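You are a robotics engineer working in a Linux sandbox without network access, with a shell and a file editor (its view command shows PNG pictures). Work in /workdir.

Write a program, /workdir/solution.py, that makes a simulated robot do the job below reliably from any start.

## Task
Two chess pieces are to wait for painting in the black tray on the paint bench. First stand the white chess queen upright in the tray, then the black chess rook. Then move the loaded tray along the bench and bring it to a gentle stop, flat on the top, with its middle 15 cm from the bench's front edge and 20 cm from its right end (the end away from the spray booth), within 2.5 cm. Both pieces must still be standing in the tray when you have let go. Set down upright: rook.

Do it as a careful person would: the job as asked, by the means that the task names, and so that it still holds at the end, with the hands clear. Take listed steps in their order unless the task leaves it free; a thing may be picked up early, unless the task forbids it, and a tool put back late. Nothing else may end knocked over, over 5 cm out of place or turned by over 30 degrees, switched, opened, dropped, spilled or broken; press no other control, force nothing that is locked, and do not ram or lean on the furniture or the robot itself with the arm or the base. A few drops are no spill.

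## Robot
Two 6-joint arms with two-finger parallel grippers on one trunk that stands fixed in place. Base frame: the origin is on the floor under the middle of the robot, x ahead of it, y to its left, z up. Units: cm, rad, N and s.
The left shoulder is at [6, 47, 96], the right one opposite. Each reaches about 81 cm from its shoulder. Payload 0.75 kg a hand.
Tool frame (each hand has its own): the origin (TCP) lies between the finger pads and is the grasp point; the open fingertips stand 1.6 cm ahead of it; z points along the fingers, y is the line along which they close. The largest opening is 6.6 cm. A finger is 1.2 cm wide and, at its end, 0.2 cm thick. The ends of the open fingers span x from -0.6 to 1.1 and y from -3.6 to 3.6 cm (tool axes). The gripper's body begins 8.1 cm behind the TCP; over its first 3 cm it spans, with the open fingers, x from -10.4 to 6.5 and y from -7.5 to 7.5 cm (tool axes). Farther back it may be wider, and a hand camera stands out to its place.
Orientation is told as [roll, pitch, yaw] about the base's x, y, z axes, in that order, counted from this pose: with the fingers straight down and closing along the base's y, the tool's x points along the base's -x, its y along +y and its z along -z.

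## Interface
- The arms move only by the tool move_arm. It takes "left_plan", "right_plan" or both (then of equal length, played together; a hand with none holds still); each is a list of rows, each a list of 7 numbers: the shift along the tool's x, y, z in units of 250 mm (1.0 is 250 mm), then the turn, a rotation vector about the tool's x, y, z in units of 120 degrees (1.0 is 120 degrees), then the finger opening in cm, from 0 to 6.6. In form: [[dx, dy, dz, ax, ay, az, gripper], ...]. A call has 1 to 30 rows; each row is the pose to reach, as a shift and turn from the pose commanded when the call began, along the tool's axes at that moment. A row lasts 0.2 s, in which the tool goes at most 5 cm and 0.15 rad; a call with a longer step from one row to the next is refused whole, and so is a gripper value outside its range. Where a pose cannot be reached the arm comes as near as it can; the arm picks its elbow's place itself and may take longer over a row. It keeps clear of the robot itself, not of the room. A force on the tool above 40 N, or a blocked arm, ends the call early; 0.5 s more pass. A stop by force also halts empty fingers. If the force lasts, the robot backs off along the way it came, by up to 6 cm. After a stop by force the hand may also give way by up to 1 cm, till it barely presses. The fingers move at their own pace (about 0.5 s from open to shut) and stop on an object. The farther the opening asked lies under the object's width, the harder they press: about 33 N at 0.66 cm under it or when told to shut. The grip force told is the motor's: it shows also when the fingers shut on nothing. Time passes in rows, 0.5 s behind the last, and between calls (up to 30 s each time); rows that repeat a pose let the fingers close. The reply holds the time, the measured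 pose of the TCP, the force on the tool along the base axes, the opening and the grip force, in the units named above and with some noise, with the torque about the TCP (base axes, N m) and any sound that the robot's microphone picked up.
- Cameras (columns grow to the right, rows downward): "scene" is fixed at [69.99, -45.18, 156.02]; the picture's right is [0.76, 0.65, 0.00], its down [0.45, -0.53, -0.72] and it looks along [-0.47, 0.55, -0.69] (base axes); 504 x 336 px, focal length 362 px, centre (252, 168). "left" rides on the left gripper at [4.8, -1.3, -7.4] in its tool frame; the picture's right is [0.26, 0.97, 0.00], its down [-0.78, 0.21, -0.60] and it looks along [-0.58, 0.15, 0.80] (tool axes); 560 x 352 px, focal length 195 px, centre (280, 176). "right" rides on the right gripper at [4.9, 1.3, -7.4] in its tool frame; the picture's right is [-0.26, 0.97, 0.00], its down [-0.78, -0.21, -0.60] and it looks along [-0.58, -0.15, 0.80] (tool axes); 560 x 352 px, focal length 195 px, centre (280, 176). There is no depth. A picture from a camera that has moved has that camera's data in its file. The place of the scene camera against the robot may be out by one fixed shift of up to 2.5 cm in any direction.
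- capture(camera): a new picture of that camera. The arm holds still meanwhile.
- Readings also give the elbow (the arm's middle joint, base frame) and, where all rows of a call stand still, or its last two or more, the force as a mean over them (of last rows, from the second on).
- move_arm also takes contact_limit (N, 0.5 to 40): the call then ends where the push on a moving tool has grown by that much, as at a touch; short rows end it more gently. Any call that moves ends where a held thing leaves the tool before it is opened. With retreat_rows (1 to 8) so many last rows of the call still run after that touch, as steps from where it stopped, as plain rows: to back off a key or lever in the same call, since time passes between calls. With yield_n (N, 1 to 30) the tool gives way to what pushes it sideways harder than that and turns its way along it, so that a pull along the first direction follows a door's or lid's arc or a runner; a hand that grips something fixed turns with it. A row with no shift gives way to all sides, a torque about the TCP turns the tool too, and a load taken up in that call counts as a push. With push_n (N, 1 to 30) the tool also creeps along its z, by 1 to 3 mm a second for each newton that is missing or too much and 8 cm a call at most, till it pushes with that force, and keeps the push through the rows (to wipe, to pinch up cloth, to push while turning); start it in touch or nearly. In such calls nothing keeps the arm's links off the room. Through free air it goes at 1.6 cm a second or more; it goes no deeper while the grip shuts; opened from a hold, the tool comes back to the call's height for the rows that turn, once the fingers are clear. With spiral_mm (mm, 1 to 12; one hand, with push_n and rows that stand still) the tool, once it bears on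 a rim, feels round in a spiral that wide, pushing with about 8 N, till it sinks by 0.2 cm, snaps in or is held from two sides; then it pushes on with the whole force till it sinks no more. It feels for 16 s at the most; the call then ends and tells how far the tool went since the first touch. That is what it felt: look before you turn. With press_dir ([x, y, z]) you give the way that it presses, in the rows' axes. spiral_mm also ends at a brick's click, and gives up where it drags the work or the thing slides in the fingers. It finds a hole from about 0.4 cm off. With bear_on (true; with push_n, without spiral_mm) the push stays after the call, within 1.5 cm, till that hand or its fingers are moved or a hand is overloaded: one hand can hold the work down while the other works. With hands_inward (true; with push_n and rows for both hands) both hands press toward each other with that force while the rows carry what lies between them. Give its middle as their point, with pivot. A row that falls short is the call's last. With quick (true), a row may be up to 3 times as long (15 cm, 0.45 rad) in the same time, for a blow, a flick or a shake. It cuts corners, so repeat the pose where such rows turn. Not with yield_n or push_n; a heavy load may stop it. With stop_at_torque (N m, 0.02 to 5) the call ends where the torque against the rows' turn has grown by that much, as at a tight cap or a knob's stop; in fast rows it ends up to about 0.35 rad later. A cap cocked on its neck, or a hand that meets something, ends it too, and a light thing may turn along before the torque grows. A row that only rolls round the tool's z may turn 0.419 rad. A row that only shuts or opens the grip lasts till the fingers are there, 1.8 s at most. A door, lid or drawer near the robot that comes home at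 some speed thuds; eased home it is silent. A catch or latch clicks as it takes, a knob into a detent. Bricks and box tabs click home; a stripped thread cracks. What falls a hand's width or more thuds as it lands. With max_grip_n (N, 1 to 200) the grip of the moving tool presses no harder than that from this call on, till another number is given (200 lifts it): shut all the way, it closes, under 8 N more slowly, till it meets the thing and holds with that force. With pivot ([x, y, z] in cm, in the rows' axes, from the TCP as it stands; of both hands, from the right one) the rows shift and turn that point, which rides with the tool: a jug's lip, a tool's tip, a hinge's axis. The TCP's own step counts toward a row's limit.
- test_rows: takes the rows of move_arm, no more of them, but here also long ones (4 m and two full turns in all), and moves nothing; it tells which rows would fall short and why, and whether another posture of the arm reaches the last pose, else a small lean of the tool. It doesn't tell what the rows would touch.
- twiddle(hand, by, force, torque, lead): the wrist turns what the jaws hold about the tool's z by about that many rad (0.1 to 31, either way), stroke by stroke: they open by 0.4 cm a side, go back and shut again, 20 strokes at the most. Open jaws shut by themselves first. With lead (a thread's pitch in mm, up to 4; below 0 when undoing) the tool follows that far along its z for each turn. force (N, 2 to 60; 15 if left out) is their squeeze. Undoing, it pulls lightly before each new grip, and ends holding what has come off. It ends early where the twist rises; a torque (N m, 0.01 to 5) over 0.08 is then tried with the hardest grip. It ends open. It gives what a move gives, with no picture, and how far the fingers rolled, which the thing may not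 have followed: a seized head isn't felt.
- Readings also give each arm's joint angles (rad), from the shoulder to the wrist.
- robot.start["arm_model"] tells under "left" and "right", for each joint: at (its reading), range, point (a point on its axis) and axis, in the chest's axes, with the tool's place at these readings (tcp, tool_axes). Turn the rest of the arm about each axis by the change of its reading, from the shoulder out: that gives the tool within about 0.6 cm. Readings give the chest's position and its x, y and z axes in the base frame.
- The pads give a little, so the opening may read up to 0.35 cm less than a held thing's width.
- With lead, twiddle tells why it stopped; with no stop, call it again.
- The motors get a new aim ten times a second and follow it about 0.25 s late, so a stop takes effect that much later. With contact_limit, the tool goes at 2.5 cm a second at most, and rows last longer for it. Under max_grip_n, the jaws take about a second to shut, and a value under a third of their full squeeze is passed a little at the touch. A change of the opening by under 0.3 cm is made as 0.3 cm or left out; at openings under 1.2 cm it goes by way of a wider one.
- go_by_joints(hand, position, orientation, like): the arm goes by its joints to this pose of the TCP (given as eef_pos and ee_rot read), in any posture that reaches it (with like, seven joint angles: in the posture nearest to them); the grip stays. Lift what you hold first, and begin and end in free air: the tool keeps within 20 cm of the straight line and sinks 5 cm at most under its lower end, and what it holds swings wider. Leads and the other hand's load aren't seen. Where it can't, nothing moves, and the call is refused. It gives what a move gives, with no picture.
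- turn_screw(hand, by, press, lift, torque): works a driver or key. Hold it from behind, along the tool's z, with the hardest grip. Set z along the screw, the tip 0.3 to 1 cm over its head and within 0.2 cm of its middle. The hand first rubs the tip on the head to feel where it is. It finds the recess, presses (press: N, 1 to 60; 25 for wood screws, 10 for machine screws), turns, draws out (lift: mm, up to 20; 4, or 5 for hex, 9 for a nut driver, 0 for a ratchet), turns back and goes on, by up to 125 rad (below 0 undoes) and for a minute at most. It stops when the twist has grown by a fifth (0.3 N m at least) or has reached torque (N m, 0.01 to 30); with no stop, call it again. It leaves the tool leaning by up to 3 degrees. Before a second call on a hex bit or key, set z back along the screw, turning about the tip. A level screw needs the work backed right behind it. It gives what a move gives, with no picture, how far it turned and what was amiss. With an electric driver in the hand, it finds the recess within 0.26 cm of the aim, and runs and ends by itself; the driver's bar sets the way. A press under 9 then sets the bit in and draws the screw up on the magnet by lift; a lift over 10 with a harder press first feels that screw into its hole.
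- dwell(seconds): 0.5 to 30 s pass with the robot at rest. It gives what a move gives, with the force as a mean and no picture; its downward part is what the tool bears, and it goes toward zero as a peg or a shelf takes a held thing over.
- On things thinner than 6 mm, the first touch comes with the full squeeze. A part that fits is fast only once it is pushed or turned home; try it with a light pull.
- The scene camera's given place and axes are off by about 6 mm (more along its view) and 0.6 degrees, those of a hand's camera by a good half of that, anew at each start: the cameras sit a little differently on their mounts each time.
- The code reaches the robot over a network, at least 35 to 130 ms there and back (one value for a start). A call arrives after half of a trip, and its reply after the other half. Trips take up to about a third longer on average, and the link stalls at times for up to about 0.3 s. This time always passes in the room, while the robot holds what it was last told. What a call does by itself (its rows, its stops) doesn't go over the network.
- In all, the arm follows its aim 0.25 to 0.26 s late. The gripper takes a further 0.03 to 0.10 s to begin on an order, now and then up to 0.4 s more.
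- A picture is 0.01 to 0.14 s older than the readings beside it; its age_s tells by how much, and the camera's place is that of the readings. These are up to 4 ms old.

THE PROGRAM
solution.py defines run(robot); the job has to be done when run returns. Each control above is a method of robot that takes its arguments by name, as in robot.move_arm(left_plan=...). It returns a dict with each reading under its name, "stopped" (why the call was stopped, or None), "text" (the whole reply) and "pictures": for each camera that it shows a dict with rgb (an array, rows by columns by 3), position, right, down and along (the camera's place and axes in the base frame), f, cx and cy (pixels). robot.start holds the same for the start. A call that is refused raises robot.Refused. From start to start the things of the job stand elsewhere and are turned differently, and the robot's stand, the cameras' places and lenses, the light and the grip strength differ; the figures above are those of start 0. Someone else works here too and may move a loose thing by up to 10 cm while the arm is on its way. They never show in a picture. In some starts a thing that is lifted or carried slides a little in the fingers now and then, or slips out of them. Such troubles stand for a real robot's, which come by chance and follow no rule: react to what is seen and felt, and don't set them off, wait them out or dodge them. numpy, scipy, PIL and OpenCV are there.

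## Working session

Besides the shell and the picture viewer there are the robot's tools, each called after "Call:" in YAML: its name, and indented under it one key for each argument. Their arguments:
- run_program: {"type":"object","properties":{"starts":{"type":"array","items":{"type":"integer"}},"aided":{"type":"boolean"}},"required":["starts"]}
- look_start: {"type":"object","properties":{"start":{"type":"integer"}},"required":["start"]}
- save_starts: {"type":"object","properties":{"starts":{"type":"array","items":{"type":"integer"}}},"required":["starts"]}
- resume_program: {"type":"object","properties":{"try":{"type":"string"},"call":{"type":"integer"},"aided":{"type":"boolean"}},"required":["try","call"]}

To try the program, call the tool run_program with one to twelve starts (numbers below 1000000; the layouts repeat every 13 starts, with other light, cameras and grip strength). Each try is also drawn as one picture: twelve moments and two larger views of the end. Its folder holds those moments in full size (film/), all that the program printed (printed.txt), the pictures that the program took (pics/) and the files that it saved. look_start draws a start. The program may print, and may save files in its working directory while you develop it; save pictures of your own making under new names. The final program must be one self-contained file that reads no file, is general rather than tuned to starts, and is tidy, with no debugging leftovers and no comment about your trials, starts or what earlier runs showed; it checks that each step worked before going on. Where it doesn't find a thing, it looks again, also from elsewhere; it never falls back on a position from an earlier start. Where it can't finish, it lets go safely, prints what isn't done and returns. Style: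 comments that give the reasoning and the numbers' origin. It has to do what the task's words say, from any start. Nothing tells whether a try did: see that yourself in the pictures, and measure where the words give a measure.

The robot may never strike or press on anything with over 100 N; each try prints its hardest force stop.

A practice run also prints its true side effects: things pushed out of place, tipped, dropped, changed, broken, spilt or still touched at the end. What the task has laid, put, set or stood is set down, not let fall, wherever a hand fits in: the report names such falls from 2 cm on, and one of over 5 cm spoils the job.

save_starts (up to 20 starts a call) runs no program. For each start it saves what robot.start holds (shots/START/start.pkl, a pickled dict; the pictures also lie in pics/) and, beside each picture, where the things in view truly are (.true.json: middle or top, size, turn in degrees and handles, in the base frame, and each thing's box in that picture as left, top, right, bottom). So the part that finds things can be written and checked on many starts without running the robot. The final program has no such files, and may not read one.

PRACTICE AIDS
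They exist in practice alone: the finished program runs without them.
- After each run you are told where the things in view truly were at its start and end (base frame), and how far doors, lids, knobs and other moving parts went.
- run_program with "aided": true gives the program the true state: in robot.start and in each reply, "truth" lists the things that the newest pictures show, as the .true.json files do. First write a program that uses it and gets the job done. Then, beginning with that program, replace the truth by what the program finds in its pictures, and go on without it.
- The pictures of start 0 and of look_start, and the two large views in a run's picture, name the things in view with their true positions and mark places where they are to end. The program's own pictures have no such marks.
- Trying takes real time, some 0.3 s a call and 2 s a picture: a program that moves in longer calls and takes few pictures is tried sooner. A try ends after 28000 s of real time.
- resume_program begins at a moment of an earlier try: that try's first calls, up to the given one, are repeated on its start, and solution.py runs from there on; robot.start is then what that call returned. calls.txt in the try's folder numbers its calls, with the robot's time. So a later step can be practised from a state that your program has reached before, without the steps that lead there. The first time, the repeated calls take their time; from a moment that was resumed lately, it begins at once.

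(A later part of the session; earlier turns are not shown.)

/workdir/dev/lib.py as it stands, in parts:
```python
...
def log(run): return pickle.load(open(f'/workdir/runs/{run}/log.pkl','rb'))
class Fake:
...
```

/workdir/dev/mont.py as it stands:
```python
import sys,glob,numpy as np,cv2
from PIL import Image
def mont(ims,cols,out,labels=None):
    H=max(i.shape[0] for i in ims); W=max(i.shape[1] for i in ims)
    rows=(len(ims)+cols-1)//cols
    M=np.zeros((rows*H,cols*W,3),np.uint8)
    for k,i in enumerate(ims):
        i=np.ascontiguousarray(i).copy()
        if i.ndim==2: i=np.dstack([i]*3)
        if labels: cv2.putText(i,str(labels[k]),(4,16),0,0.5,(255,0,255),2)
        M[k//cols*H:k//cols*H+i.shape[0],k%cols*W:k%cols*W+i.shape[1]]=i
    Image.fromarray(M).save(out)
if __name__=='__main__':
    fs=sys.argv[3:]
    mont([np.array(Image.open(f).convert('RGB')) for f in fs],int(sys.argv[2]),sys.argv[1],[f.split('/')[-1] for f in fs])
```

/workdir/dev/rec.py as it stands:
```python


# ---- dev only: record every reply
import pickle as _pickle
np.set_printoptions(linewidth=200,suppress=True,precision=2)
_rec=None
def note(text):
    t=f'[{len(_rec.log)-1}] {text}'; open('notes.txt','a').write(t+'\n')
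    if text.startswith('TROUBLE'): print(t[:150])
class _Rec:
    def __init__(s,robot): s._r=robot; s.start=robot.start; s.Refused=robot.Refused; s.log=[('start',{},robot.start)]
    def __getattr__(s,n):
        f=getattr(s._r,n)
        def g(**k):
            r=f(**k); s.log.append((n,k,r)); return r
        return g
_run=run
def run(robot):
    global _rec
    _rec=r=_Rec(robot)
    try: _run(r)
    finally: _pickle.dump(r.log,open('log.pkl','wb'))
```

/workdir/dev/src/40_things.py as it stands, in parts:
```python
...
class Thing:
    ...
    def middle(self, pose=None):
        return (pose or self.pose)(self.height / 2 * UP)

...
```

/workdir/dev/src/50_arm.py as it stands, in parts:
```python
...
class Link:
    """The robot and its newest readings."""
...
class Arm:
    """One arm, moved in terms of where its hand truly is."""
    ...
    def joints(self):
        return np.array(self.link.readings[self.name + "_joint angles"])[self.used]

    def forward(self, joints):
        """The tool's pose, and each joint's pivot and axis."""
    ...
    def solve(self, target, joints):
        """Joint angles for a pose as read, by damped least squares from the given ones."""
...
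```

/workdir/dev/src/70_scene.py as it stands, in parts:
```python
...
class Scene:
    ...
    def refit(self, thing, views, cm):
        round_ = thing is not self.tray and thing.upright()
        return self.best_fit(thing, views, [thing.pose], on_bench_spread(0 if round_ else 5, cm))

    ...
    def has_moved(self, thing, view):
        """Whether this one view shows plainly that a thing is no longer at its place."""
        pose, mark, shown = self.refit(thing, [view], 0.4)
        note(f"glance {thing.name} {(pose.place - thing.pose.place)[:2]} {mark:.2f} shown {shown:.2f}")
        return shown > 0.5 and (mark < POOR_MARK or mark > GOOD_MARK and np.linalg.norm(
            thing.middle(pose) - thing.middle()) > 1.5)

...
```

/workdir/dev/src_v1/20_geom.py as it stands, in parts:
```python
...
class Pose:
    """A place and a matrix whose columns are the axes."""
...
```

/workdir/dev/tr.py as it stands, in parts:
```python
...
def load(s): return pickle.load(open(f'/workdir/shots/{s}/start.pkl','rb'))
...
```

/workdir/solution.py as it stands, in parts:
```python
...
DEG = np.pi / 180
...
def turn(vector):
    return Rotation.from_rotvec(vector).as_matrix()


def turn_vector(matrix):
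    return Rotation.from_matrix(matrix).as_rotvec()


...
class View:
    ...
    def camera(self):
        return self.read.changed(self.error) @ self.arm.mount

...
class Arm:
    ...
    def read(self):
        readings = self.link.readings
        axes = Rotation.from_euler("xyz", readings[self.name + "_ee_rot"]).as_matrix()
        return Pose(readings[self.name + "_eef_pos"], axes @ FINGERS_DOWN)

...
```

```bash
            if t.pose.place[2]>90.6 or nm[t.name] not in v.truth: continue
            p,mark,sh=sc.refit(t,[v],.4); dd=np.linalg.norm(t.middle(p)-t.middle())
            kind=t.name+('T' if t is sc.rook and t.pose.place[2]>90.2 else '')
            res.append((kind,run,i,mark,sh,dd,np.linalg.norm(v.camera().place-t.middle()),v.width))
pickle.dump(res,open('/tmp/glance.pkl','wb'))
for k in('tray','queen','rook','rookT'):
    r=[x for x in res if x[0]==k and x[4]>.5]; print(k,len(r),np.percentile([x[3] for x in r],[0,5,25,50]),np.percentile([x[5] for x in r],[50,95,100]))
    for x in r:
        if x[3]<.36 or x[5]>1.1: print('   ',x[1],x[2],np.array(x[3:]))
E
time python c9.py 1
```

```text
find tray [49.   18.71 91.5 ] axis [0. 0. 1.] 0.86 shown 4.99
  hypothesis 0 [53.76  1.59 92.9 ] 0.83 shown 8.00
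find queen [53.76  1.59 92.9 ] axis [0. 0. 1.] 0.83 shown 8.00
  hypothesis 0 [ 49.59 -12.88  92.3 ] 0.70 shown 5.77
find rook [ 49.59 -12.88  92.3 ] axis [0. 0. 1.] 0.70 shown 5.77
011_start14 0 [-0.05 -0.03  0.  ] 3.3s
find tray [34.71 23.1  91.5 ] axis [0. 0. 1.] 0.68 shown 2.92
  hypothesis 0 [33.54 -6.82 92.9 ] 0.85 shown 2.31
find queen [33.54 -6.82 92.9 ] axis [0. 0. 1.] 0.85 shown 2.31
  hypothesis 0 [ 36.91 -13.27  92.3 ] 0.75 shown 3.45
find rook [ 36.91 -13.27  92.3 ] axis [0. 0. 1.] 0.75 shown 3.45
011_start15 0 [ 0.12 -0.2   0.  ] 3.0s
find tray [48.38  9.8  91.5 ] axis [0. 0. 1.] 0.84 shown 6.20
  hypothesis 0 [41.18 -2.45 92.9 ] 0.82 shown 5.82
find queen [41.18 -2.45 92.9 ] axis [0. 0. 1.] 0.82 shown 5.82
  hypothesis 0 [41.72 -8.83 92.3 ] 0.82 shown 4.25
find rook [41.72 -8.83 92.3 ] axis [0. 0. 1.] 0.82 shown 4.25
011_start16 0 [ 0.12 -0.53  0.  ] 3.5s
find tray [50.02 12.59 91.5 ] axis [0. 0. 1.] 0.82 shown 6.07
  hypothesis 0 [ 50.59 -10.96  92.9 ] 0.91 shown 5.73
find queen [ 50.59 -10.96  92.9 ] axis [0. 0. 1.] 0.91 shown 5.73
  hypothesis 0 [63.14 -6.11 92.3 ] 0.70 shown 6.90
find rook [63.14 -6.11 92.3 ] axis [0. 0. 1.] 0.70 shown 6.90
011_start17 0 [0.25 0.21 0.  ] 3.4s
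find tray [38.71 18.62 91.5 ] axis [0. 0. 1.] 0.72 shown 3.97
  hypothesis 0 [48.47  9.37 92.9 ] 0.87 shown 6.40
find queen [48.47  9.37 92.9 ] axis [0. 0. 1.] 0.87 shown 6.40
  hypothesis 0 [42.03  1.85 92.3 ] 0.80 shown 5.48
find rook [42.03  1.85 92.3 ] axis [0. 0. 1.] 0.80 shown 5.48
011_start18 0 [0.21 0.02 0.  ] 3.4s
find tray [36.22 32.62 91.5 ] axis [0. 0. 1.] 0.79 shown 2.52
  hypothesis 0 [46.32  0.85 92.9 ] 0.91 shown 5.93
find queen [46.32  0.85 92.9 ] axis [0. 0. 1.] 0.91 shown 5.93
  hypothesis 0 [41.49  0.58 92.3 ] 0.82 shown 4.39
find rook [41.49  0.58 92.3 ] axis [0. 0. 1.] 0.82 shown 4.39
011_start19 0 [ 0.01 -0.08  0.  ] 2.8s
find tray [40.23 33.94 91.5 ] axis [0. 0. 1.] 0.76 shown 2.50
  hypothesis 0 [51.28  6.5  92.9 ] 0.90 shown 7.00
find queen [51.28  6.5  92.9 ] axis [0. 0. 1.] 0.90 shown 7.00
  hypothesis 0 [ 44.   -15.96  92.3 ] 0.70 shown 4.01
find rook [ 44.   -15.96  92.3 ] axis [0. 0. 1.] 0.70 shown 4.01
011_start20 0 [ 0.27 -0.07  0.  ] 3.1s
find tray [55.52 13.69 91.5 ] axis [0. 0. 1.] 0.84 shown 6.10
  hypothesis 0 [37.24 -3.39 92.9 ] 0.81 shown 3.57
find queen [37.24 -3.39 92.9 ] axis [0. 0. 1.] 0.81 shown 3.57
  hypothesis 0 [35.93  1.38 92.3 ] 0.81 shown 3.29
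find rook [35.93  1.38 92.3 ] axis [0. 0. 1.] 0.81 shown 3.29
011_start21 0 [ 0.06 -0.34  0.  ] 3.3s
find tray [35.21 17.42 91.5 ] axis [0. 0. 1.] 0.67 shown 3.24
  hypothesis 0 [42.16 -2.29 92.9 ] 0.86 shown 4.84
find queen [42.16 -2.29 92.9 ] axis [0. 0. 1.] 0.86 shown 4.84
  hypothesis 0 [36.09 -6.62 92.3 ] 0.83 shown 2.97
find rook [36.09 -6.62 92.3 ] axis [0. 0. 1.] 0.83 shown 2.97
011_start22 0 [-0.28  0.1   0.  ] 3.2s
find tray [50.83 16.12 91.5 ] axis [0. 0. 1.] 0.82 shown 5.58
  hypothesis 0 [45.22 -3.58 92.9 ] 0.86 shown 5.61
find queen [45.22 -3.58 92.9 ] axis [0. 0. 1.] 0.86 shown 5.61
  hypothesis 0 [52.62  3.21 92.3 ] 0.82 shown 6.55
find rook [52.62  3.21 92.3 ] axis [0. 0. 1.] 0.82 shown 6.55
011_start23 0 [ 0.02 -0.42  0.  ] 3.4s
find tray [57.12 13.39 91.5 ] axis [0. 0. 1.] 0.87 shown 5.43
  hypothesis 0 [39.79 -3.27 92.9 ] 0.81 shown 4.22
find queen [39.79 -3.27 92.9 ] axis [0. 0. 1.] 0.81 shown 4.22
  hypothesis 0 [45.45 -6.06 92.3 ] 0.82 shown 5.59
find rook [45.45 -6.06 92.3 ] axis [0. 0. 1.] 0.82 shown 5.59
011_start24 0 [-0.18 -0.35  0.  ] 2.9s
find tray [40.85 20.83 91.5 ] axis [0. 0. 1.] 0.73 shown 3.90
  hypothesis 0 [57.27 13.77 92.9 ] 0.80 shown 6.26
find queen [57.27 13.77 92.9 ] axis [0. 0. 1.] 0.80 shown 6.26
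  hypothesis 0 [ 46.45 -15.62  92.3 ] 0.75 shown 3.48
find rook [ 46.45 -15.62  92.3 ] axis [0. 0. 1.] 0.75 shown 3.48
011_start25 0 [-0.28  0.19  0.  ] 3.3s
tray 53 [0.51 0.6  0.66 0.73] [0.2  0.46 0.58]
queen 115 [0.09 0.7  0.81 0.86] [0.13 0.38 1.55]
    011_start16 53 [ 0.09  0.53  1.09 60.66  6.6 ]
    011_start20 90 [ 0.72  0.6   1.55 11.63  0.61]
    011_start25 81 [ 0.34  1.    0.23 21.68  6.56]
rook 78 [0.47 0.58 0.72 0.77] [0.13 0.3  0.42]
rookT 44 [0.38 0.42 0.49 0.57] [0.14 0.31 0.48]
real	1m12.630s
user	1m13.683s
sys	0m1.424s
```

```bash
cd /workdir/dev; python - <<'E'
s=open('src/70_scene.py').read()
s=s.replace('''        pose, mark, shown = self.refit(thing, [view], 0.4)
''','''        if np.linalg.norm(view.camera().place - thing.middle()) > 40:
            return False
        pose, mark, shown = self.refit(thing, [view], 0.4)
''')
open('src/70_scene.py','w').write(s)
E
cat > fault.py <<'E'


# ---- dev only: drop a carried piece, to exercise the recovery
import random as _random
_drop=dict(left=_random.choice([1,2]),done=False)
_get=_Rec.__getattr__
def _faulty(s,n):
    g=_get(s,n)
    if n!='move_arm': return g
    def h(**k):
        a='left' if 'left_plan' in k else 'right'; rows=k[a+'_plan']
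        last=[r for _,_,r in s.log if 'left_width' in r][-1]
        if not _drop['done'] and rows[0][6]==0 and 1.1<last[a+'_width']<2.4 and np.linalg.norm(rows[-1][:3])*25>8:
            _drop['left']-=1
            if _drop['left']==0:
                _drop['done']=True
                j=max(5,int(len(rows)*_random.choice([_random.uniform(.1,.7),1.0]))); rows=[list(r) for r in rows[:j]]
                ang=_random.choice([0,25,40,-30])*DEG
                for q in range(6):
                    r=list(rows[j-1]); r[3:6]=turn_vector(turn(np.array(r[3:6])*120*DEG)@turn([0,-ang*(q+1)/6,0]))/(120*DEG); r=[float(x) for x in r]; rows.append(r)
                rows=rows[:30]
                note(f'FAULT drop after {j} rows, tilt {ang/DEG:.0f}')
                g(**{a+'_plan':rows})
                g(**{a+'_plan':[[0.]*6+[3.6]]*3})
                r=dict(g(**{a+'_plan':[[0.]*6+[0.]]*3})); r['stopped']='the held thing left the tool'
                return r
        return g(**k)
    return h
_Rec.__getattr__=_faulty
E
cat src/*.py rec.py > ../solution.py; python -m pyflakes ../solution.py 2>&1 | head
```

```text
python3.13: No module named pyflakes
```

Call:
run_program:
  starts: [17,26,28,33]
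  aided: true

```text
start 17: the program ran to its end; ended at 293 s after 142 calls; force stops 0; side effects: none; picture: runs/013_start17/film.png
truly, at the start (base frame, cm): printed queen middle [50.4, -11.2, 92.9], turned 128.0 degrees; vat top [49.6, 12.4, 90.4], turned 90.0 degrees; printed rook middle [63.0, -6.3, 92.3], turned 163.0 degrees; resin vat middle [49.6, 12.4, 91.5], turned 90.0 degrees; paint bench front top top [48.5, 7.5, 90.0], turned -90.0 degrees; printed mount middle [60.2, -24.5, 91.0], turned 90.0 degrees; sponge middle [67.0, -15.0, 91.6]; paint bench second drawer middle [55.0, 2.3, 76.8], slid to 0.0 (shut 0.0, open 36.0)
truly, at the end (base frame, cm): printed queen middle [48.6, -12.3, 93.3], turned 168.0 degrees; vat top [48.9, -9.5, 90.4], turned 86.0 degrees; printed rook middle [49.3, -6.8, 92.7], turned 158.0 degrees; resin vat middle [48.9, -9.5, 91.5], turned 86.0 degrees; paint bench front top top [48.5, 7.5, 90.0], turned -90.0 degrees; printed mount middle [60.2, -24.5, 91.0], turned 90.0 degrees
truly, parts that move: paint bench second drawer slides from 0 (shut) to 360 (open) mm: 0 at the start, 0 to 0 on the way, 0 at the end; spray cleaner trigger turns from 0 (shut) to 20 (open) degrees: -0 at the start, -0 to -0 on the way, -0 at the end

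start 26: the program ran to its end; ended at 194 s after 94 calls; force stops 0; side effects: none; picture: runs/013_start26/film.png
truly, at the start (base frame, cm): printed queen middle [25.6, 10.1, 92.9], turned -157.0 degrees; vat top [45.9, 12.9, 90.4], turned 90.0 degrees; printed rook middle [42.1, -10.7, 92.3], turned 168.0 degrees; resin vat middle [45.9, 12.9, 91.5], turned 90.0 degrees; paint bench front top top [38.5, 12.5, 90.0], turned -90.0 degrees; printed mount middle [40.5, -19.5, 91.0], turned 90.0 degrees; sponge middle [57.0, -10.0, 91.6]; paint bench second drawer middle [45.0, 7.3, 76.8], slid to 0.0 (shut 0.0, open 36.0)
truly, at the end (base frame, cm): printed queen middle [40.1, -8.1, 93.3], turned -140.0 degrees; vat top [39.2, -5.4, 90.4], turned 89.0 degrees; printed rook middle [39.7, -2.6, 92.7], turned 166.0 degrees; resin vat middle [39.2, -5.4, 91.5], turned 89.0 degrees; paint bench front top top [38.5, 12.5, 90.0], turned -90.0 degrees; printed mount middle [40.5, -19.5, 91.0], turned 90.0 degrees
truly, parts that move: paint bench second drawer slides from 0 (shut) to 360 (open) mm: 0 at the start, 0 to 0 on the way, 0 at the end; spray cleaner trigger turns from 0 (shut) to 20 (open) degrees: -0 at the start, -0 to -0 on the way, -0 at the end

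start 28: the program ran to its end; ended at 213 s after 101 calls; force stops 0; side effects: none; picture: runs/013_start28/film.png
truly, at the start (base frame, cm): printed queen middle [33.5, -6.6, 92.9], turned -172.0 degrees; vat top [34.5, 23.3, 90.4], turned 90.0 degrees; printed rook middle [36.8, -13.1, 92.3], turned -138.0 degrees; resin vat middle [34.5, 23.3, 91.5], turned 90.0 degrees; paint bench front top top [38.5, 7.5, 90.0], turned -90.0 degrees; printed mount middle [48.3, -24.5, 91.0], turned 90.0 degrees; sponge middle [57.0, -15.0, 91.6]; paint bench second drawer middle [45.0, 2.3, 76.8], slid to 0.0 (shut 0.0, open 36.0)
truly, at the end (base frame, cm): printed queen middle [38.3, -12.5, 93.3], turned -164.0 degrees; vat top [39.2, -9.9, 90.4], turned 88.0 degrees; printed rook middle [39.1, -6.9, 92.7], turned -140.0 degrees; resin vat middle [39.2, -9.9, 91.5], turned 88.0 degrees; paint bench front top top [38.5, 7.5, 90.0], turned -90.0 degrees; printed mount middle [48.3, -24.5, 91.0], turned 90.0 degrees; sponge middle [57.0, -15.0, 91.6]
truly, parts that move: paint bench second drawer slides from 0 (shut) to 360 (open) mm: 0 at the start, 0 to 0 on the way, 0 at the end; spray cleaner trigger turns from 0 (shut) to 20 (open) degrees: -0 at the start, -0 to -0 on the way, -0 at the end; paint bench first drawer slides from 0 (shut) to 360 (open) mm: 0 at the start, 0 to 0 on the way, 0 at the end

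start 33: the program ran to its end; ended at 2198 s after 485 calls; force stops 0; side effects: chess piece tipped; picture: runs/013_start33/film.png
truly, at the start (base frame, cm): printed queen middle [51.1, 6.6, 92.9], turned 75.0 degrees; vat top [39.9, 34.1, 90.4], turned 90.0 degrees; printed rook middle [43.7, -16.0, 92.3], turned 48.0 degrees; resin vat middle [39.9, 34.1, 91.5], turned 90.0 degrees; paint bench front top top [38.5, 17.5, 90.0], turned -90.0 degrees; printed mount middle [50.3, -14.5, 91.0], turned 90.0 degrees; sponge middle [57.0, -5.0, 91.6]; paint bench second drawer middle [45.0, 12.3, 76.8], slid to 0.0 (shut 0.0, open 36.0)
truly, at the end (base frame, cm): printed queen middle [39.5, 0.7, 91.3], turned 152.0 degrees; printed rook middle [38.5, 3.9, 92.7], turned 73.0 degrees; resin vat middle [36.9, 0.1, 91.5], turned 83.0 degrees; paint bench front top top [38.5, 17.5, 90.0], turned -90.0 degrees; printed mount middle [50.3, -14.5, 91.0], turned 90.0 degrees
truly, parts that move: paint bench second drawer slides from 0 (shut) to 360 (open) mm: 0 at the start, 0 to 0 on the way, 0 at the end; spray cleaner trigger turns from 0 (shut) to 20 (open) degrees: -0 at the start, -0 to -0 on the way, -0 at the end
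[120] TROUBLE no hand can get at the queen
[185] TROUBLE the rook is not to be seen
[250] TROUBLE the rook is not to be seen
[315] TROUBLE the rook is not to be seen
[353] TROUBLE no hand can get at the queen
[418] TROUBLE the rook is not to be seen
[483] TROUBLE the rook is not to be seen
Not done: stand the queen in the tray.
Not done: move the tray to its place.
```

```bash
cd /workdir/dev; cat > tl.py <<'E'
import pickle,sys,numpy as np
run,lo,hi=sys.argv[1],int(sys.argv[2]),int(sys.argv[3])
L=pickle.load(open(f'/workdir/runs/{run}/log.pkl','rb'))
for i in range(lo,min(hi,len(L))):
    n,k,r=L[i]; T={t['name']:t for t in r.get('truth',[])}
    if n!='move_arm': continue
    a=[x for x in('left','right') if x+'_plan' in k][0]
    f=lambda m:f"{T[m]['centre']} t{T[m]['tilt']}" if m in T else '-'
    print(i,a[0],len(k[a+'_plan']),r[a+'_eef_pos'],r[a+'_width'],r[a+'_force'],'|T',f('resin vat'),T.get('resin vat',{}).get('yaw'),'Q',f('printed queen'),'R',f('printed rook'),(r['stopped'] or '')[:60])
E
sed -n '/slide /,/TROUBLE/p' ../runs/013_start33/notes.txt | head -30 | cut -c1-130; python tl.py 013_start33 92 116; python ev2.py 013 | cut -c1-400
```

```text
[95] slide left way [ -0.3  -33.87   0.  ] cost 1.61 lean 35 head -2 at [-0.47  7.68  3.02]
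[98] look left agree 43 d [ 0.49 -0.61  0.16] [0.28 0.21 0.45]
[98] glance tray [0.06 0.07] 0.63 shown 0.49
[98] glance queen [0.03 0.05] 0.91 shown 1.00
[98] glance rook [0.05 0.3 ] 0.43 shown 0.64
[103] grip 0.61
[103] at pinch [0.21 0.06 0.65]
[106] look left agree 6 d [ 2.37 -0.36  6.4 ] [ 1.07 -0.01 -1.34]
[106] slid [ 0.94 -0.04 -1.68] F [-7.4, 15.6, -0.9] w 0.57
[107] touch [-0.24  0.05 -1.3 ] short -0.80 F [8.0, -16.2, -4.7] w 0.57 None
[108] touch [ 0.    0.02 -0.9 ] short 0.00 F [7.5, -15.2, -3.4] w 0.57 None
[109] touch [ 0.03  0.04 -1.01] short 0.29 F [-1.8, 4.4, 0.0] w 0.57 None
[112] look left agree 54 d [-2.72  3.34 -6.99] [-1.79 -0.07  1.05]
[116] look left agree 71 d [-0.31 -1.44  1.7 ] [0.48 0.07 0.41]
[120] follow tray [-2.51 -0.  ] 0.57 shown 1.86
[120] follow queen [-1.25  1.25] 0.17 shown 3.00
[120]   hypothesis 0 [38.77 -1.23 93.3 ] 0.17 shown 3.00
[120]   hypothesis 95 [39.67  0.67 91.58] 0.73 shown 3.00
[120] find queen [39.67  0.67 91.58] axis [ 0.7   0.71 -0.09] 0.73 shown 3.00
[120] follow rook [-1.32  0.96] 0.46 shown 2.37
[120] way 0.0 cost inf
[120] way 20.0 cost inf
[120] TROUBLE no hand can get at the queen
92 l 17 [36.94, 37.99, 102.35] 6.61 [12.1, -2.0, 3.6] |T [39.9, 34.1, 91.5] t0 90.0 Q [40.1, 31.7, 93.3] t0 R [40.1, 37.2, 92.7] t0 
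94 l 17 [37.72, 35.51, 101.91] 6.61 [-10.0, 7.2, -7.0] |T [39.9, 34.1, 91.5] t0 90.0 Q [40.1, 31.7, 93.3] t0 R [40.1, 37.2, 92.7] t0 
96 l 14 [35.61, 42.43, 99.43] 6.61 [10.7, -4.7, 4.1] |T [39.9, 34.1, 91.5] t0 90.0 Q [40.1, 31.7, 93.3] t0 R [40.1, 37.2, 92.7] t0 
97 l 3 [35.59, 42.47, 99.4] 2.62 [7.1, -2.4, -1.1] |T [39.9, 34.1, 91.5] t0 90.0 Q [40.1, 31.7, 93.3] t0 R [40.1, 37.2, 92.7] t0 
99 l 9 [39.46, 42.13, 92.64] 2.62 [-11.6, 1.8, 0.8] |T [39.9, 34.1, 91.5] t0 90.0 Q [40.1, 31.7, 93.3] t0 R [40.1, 37.2, 92.7] t0 
100 l 2 [39.53, 42.25, 93.21] 2.62 [12.7, -2.6, -1.9] |T [39.9, 34.1, 91.5] t0 90.0 Q [40.1, 31.7, 93.3] t0 R [40.1, 37.2, 92.7] t0 
101 l 2 [39.35, 42.12, 92.6] 2.62 [1.8, -2.3, 6.4] |T [39.9, 34.1, 91.5] t0 90.0 Q [40.1, 31.7, 93.3] t0 R [40.1, 37.2, 92.7] t0 
102 l 2 [39.65, 42.18, 93.46] 2.62 [1.2, 0.8, -9.4] |T [39.9, 34.1, 91.5] t0 90.0 Q [40.1, 31.7, 93.3] t0 R [40.1, 37.2, 92.7] t0 
103 l 3 [39.68, 42.21, 93.62] 0.61 [1.7, 1.3, -0.9] |T [39.9, 34.4, 91.6] t0 89.0 Q [40.0, 31.9, 93.3] t0 R [40.1, 37.4, 92.8] t0 
104 l 23 [39.32, 25.43, 93.01] 0.61 [-7.4, 10.7, 0.0] |T [38.5, 17.3, 91.5] t0 87.0 Q [38.5, 14.8, 93.3] t0 R [39.0, 20.7, 92.7] t0 
105 l 23 [39.25, 8.24, 93.28] 0.57 [-7.4, 15.6, -0.9] |T [38.5, 0.1, 91.8] t2 88.0 Q [38.1, -2.8, 93.5] t2 R [38.9, 3.6, 93.1] t2 
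107 l 7 [38.07, 8.33, 93.66] 0.57 [8.0, -16.2, -4.7] |T [36.4, 0.2, 92.4] t2 81.0 Q [35.8, -2.7, 94.1] t2 R [37.2, 3.7, 93.7] t2 
108 l 3 [38.31, 8.3, 94.06] 0.57 [7.5, -15.2, -3.4] |T [36.7, 0.1, 93.0] t0 81.0 Q [36.0, -2.7, 94.7] t0 R [37.5, 3.6, 94.2] t0 
109 l 3 [38.34, 8.32, 93.95] 0.57 [-1.8, 4.4, 0.0] |T [36.8, 0.1, 92.8] t0 82.0 Q [36.2, -2.7, 94.6] t0 R [37.5, 3.6, 94.0] t0 
110 l 3 [38.36, 8.28, 93.97] 2.58 [0.7, -0.6, 2.4] |T [36.9, 0.1, 91.5] t0 83.0 Q [39.5, 0.7, 91.3] t96 R [38.5, 3.9, 92.7] t0 
111 l 7 [34.26, 8.32, 100.13] 2.58 [0.3, 1.4, -9.0] |T [36.9, 0.1, 91.5] t0 83.0 Q [39.5, 0.7, 91.3] t96 R [38.5, 3.9, 92.7] t0 
113 l 17 [37.99, 7.25, 101.11] 2.58 [-11.4, 12.3, -4.6] |T [36.9, 0.1, 91.5] t0 83.0 Q [39.5, 0.7, 91.3] t96 R [38.5, 3.9, 92.7] t0 
114 l 17 [41.88, 6.1, 102.21] 2.58 [-19.3, 15.1, -8.4] |T [36.9, 0.1, 91.5] t0 83.0 Q [39.5, 0.7, 91.3] t96 R [38.5, 3.9, 92.7] t0 
115 l 3 [41.9, 6.06, 102.25] 6.57 [-18.8, 14.8, -8.4] |T [36.9, 0.1, 91.5] t0 83.0 Q [39.5, 0.7, 91.3] t96 R [38.5, 3.9, 92.7] t0 
013_start17 143 
013_start26 95 
013_start28 102 
013_start33 486 [81]  rook slid [-0.2  0.8  0. ]; [110] queen tilt 96
```

```bash
cd /workdir/dev; grep -h "follow rook" ../runs/013_start{17,26,28}/notes.txt | awk '$NF>1.2' | cut -c1-70;  sed -n '/^\[120\] TROUBLE/,/^\[185\] TROUBLE/p' ../runs/013_start33/notes.txt | grep -v look | cut -c1-100 | head -22; cat > c10.py <<'E'
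from lib import *
rows=[]
for d in sorted(glob.glob('/workdir/runs/011*'))+sorted(glob.glob('/workdir/runs/013*'))[:3]:
    L=log(d.split('/')[-1]); link=Link(Fake(L)); arms={n:Arm(link,n) for n in('left','right')}
    cmd={n:a.read() for n,a in arms.items()}; cj={n:a.joints() for n,a in arms.items()}; mj=dict(cj)
    for n,k,r in L[1:]:
        if n!='move_arm': continue
        link.readings=r; nm='left' if 'left_plan' in k else 'right'; a=arms[nm]; row=np.array(k[nm+'_plan'][-1])
        cmd[nm]=cmd[nm]@Pose(row[:3]*25,turn(row[3:6]*120*DEG))
        m=a.solve(a.read(),a.joints()); c=a.solve(cmd[nm],m); dm=m-mj[nm]
        if np.any(row[:6]!=0) and row[6]>0:
            tool,piv,sp=a.forward(m); lever=[np.linalg.norm((p-a.shoulder)[:2]) for p in(piv[2],piv[4],tool.place)]
            rows.append((d[-7:],nm,(c-m)/DEG,dm/DEG,lever,np.linalg.norm((piv[4]-piv[2])[:2])))
        mj[nm]=m; cj[nm]=c
pickle.dump(rows,open('/tmp/lag.pkl','wb'))
lag=np.array([r[2] for r in rows]); dm=np.array([r[3] for r in rows]); lv=np.array([r[4] for r in rows])
for j in range(6):
    print('joint',j)
    for lo,hi in((0,20),(20,28),(28,35),(35,42),(42,49),(49,62)):
        k=(lv[:,1]>=lo)&(lv[:,1]<hi); up=k&(dm[:,j]>1); dn=k&(dm[:,j]<-1)
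        if up.sum()>3 and dn.sum()>3 and (j in(1,2) or lo in(20,42)): print('  ',lo,up.sum(),dn.sum(),f'half {(np.median(lag[up,j])-np.median(lag[dn,j]))/2:.2f} mid {(np.median(lag[up,j])+np.median(lag[dn,j]))/2:.2f} sd {lag[up,j].std():.2f} {lag[dn,j].std():.2f}')
E
python c10.py
```

```text
[95] follow rook [0.2  0.04] 0.77 shown 3.00
[119] follow rook [-0.03  0.15] 0.53 shown 2.80
[139] follow rook [-0.56  0.08] 0.50 shown 2.13
[71] follow rook [-0.15  0.11] 0.53 shown 2.79
[91] follow rook [0.11 0.07] 0.49 shown 2.49
[73] follow rook [-0.13  0.1 ] 0.54 shown 2.83
[98] follow rook [-0.37  0.54] 0.54 shown 2.63
[120] TROUBLE no hand can get at the queen
[144] follow tray [0.01 0.04] 0.60 shown 6.39
[144] follow queen [ 0.03 -0.01] 0.80 shown 7.28
[144] follow rook [ 0.02 -0.03] 0.41 shown 3.50
[144]   hypothesis 0 [71.34 45.34 92.3 ] 0.20 shown 2.41
[144]   hypothesis 95 [69.44 43.04 91.12] 0.22 shown 2.96
[144]   hypothesis 60 [70.67 44.73 91.09] 0.23 shown 2.95
[144]   hypothesis 0 [38.71  3.91 92.7 ] 0.41 shown 3.51
[144]   hypothesis 95 [37.57  3.3  91.52] 0.25 shown 4.70
[144]   hypothesis 60 [37.34  4.1  92.62] 0.20 shown 4.48
[144] find rook [38.71  3.91 92.7 ] axis [0. 0. 1.] 0.41 shown 3.51
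[151] follow rook [ 0.01 -0.02] 0.43 shown 5.71
[151]   hypothesis 0 [42.96  7.06 92.3 ] 0.10 shown 4.99
[151]   hypothesis 95 [43.76  6.06 91.12] 0.17 shown 4.05
[151]   hypothesis 60 [43.55  6.13 90.9 ] 0.21 shown 3.89
[151]   hypothesis 0 [38.71  3.91 92.7 ] 0.43 shown 5.71
[151]   hypothesis 95 [37.58  3.2  91.52] 0.26 shown 7.63
[151]   hypothesis 60 [37.16  3.81 91.98] 0.16 shown 7.50
[151] find rook [38.71  3.91 92.7 ] axis [0. 0. 1.] 0.43 shown 5.71
[158] follow rook [0.   0.01] 0.44 shown 7.92
[158]   hypothesis 0 [42.96  7.09 92.3 ] 0.10 shown 6.00
[158]   hypothesis 95 [43.76  6.14 91.12] 0.17 shown 4.69
joint 0
   20 37 10 half 0.24 mid 0.21 sd 0.31 0.52
   42 51 81 half 0.05 mid 0.06 sd 0.12 0.21
joint 1
   0 17 100 half 0.66 mid 0.58 sd 0.15 0.28
   20 39 10 half 0.90 mid 0.25 sd 0.28 0.37
   28 10 19 half 1.00 mid -0.14 sd 0.30 0.68
   35 45 29 half 1.10 mid -0.26 sd 0.29 0.61
   42 96 35 half 1.14 mid -0.58 sd 0.29 0.69
   49 43 11 half 1.11 mid -0.75 sd 0.25 0.93
joint 2
   0 95 15 half 0.46 mid -0.41 sd 0.34 0.19
   20 7 37 half 0.47 mid -0.43 sd 0.26 0.26
   28 21 11 half 0.41 mid -0.19 sd 0.30 0.23
   35 29 46 half 0.55 mid -0.23 sd 0.33 0.34
   42 27 107 half 0.42 mid -0.08 sd 0.43 0.38
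   49 5 46 half 0.40 mid 0.11 sd 0.61 0.35
joint 3
   42 108 20 half 0.04 mid -0.20 sd 0.43 0.67
joint 4
   20 10 38 half 0.09 mid 0.17 sd 0.19 0.21
   42 67 81 half 0.20 mid -0.04 sd 0.23 0.45
joint 5
   42 28 104 half 0.12 mid -0.03 sd 0.39 0.21
```

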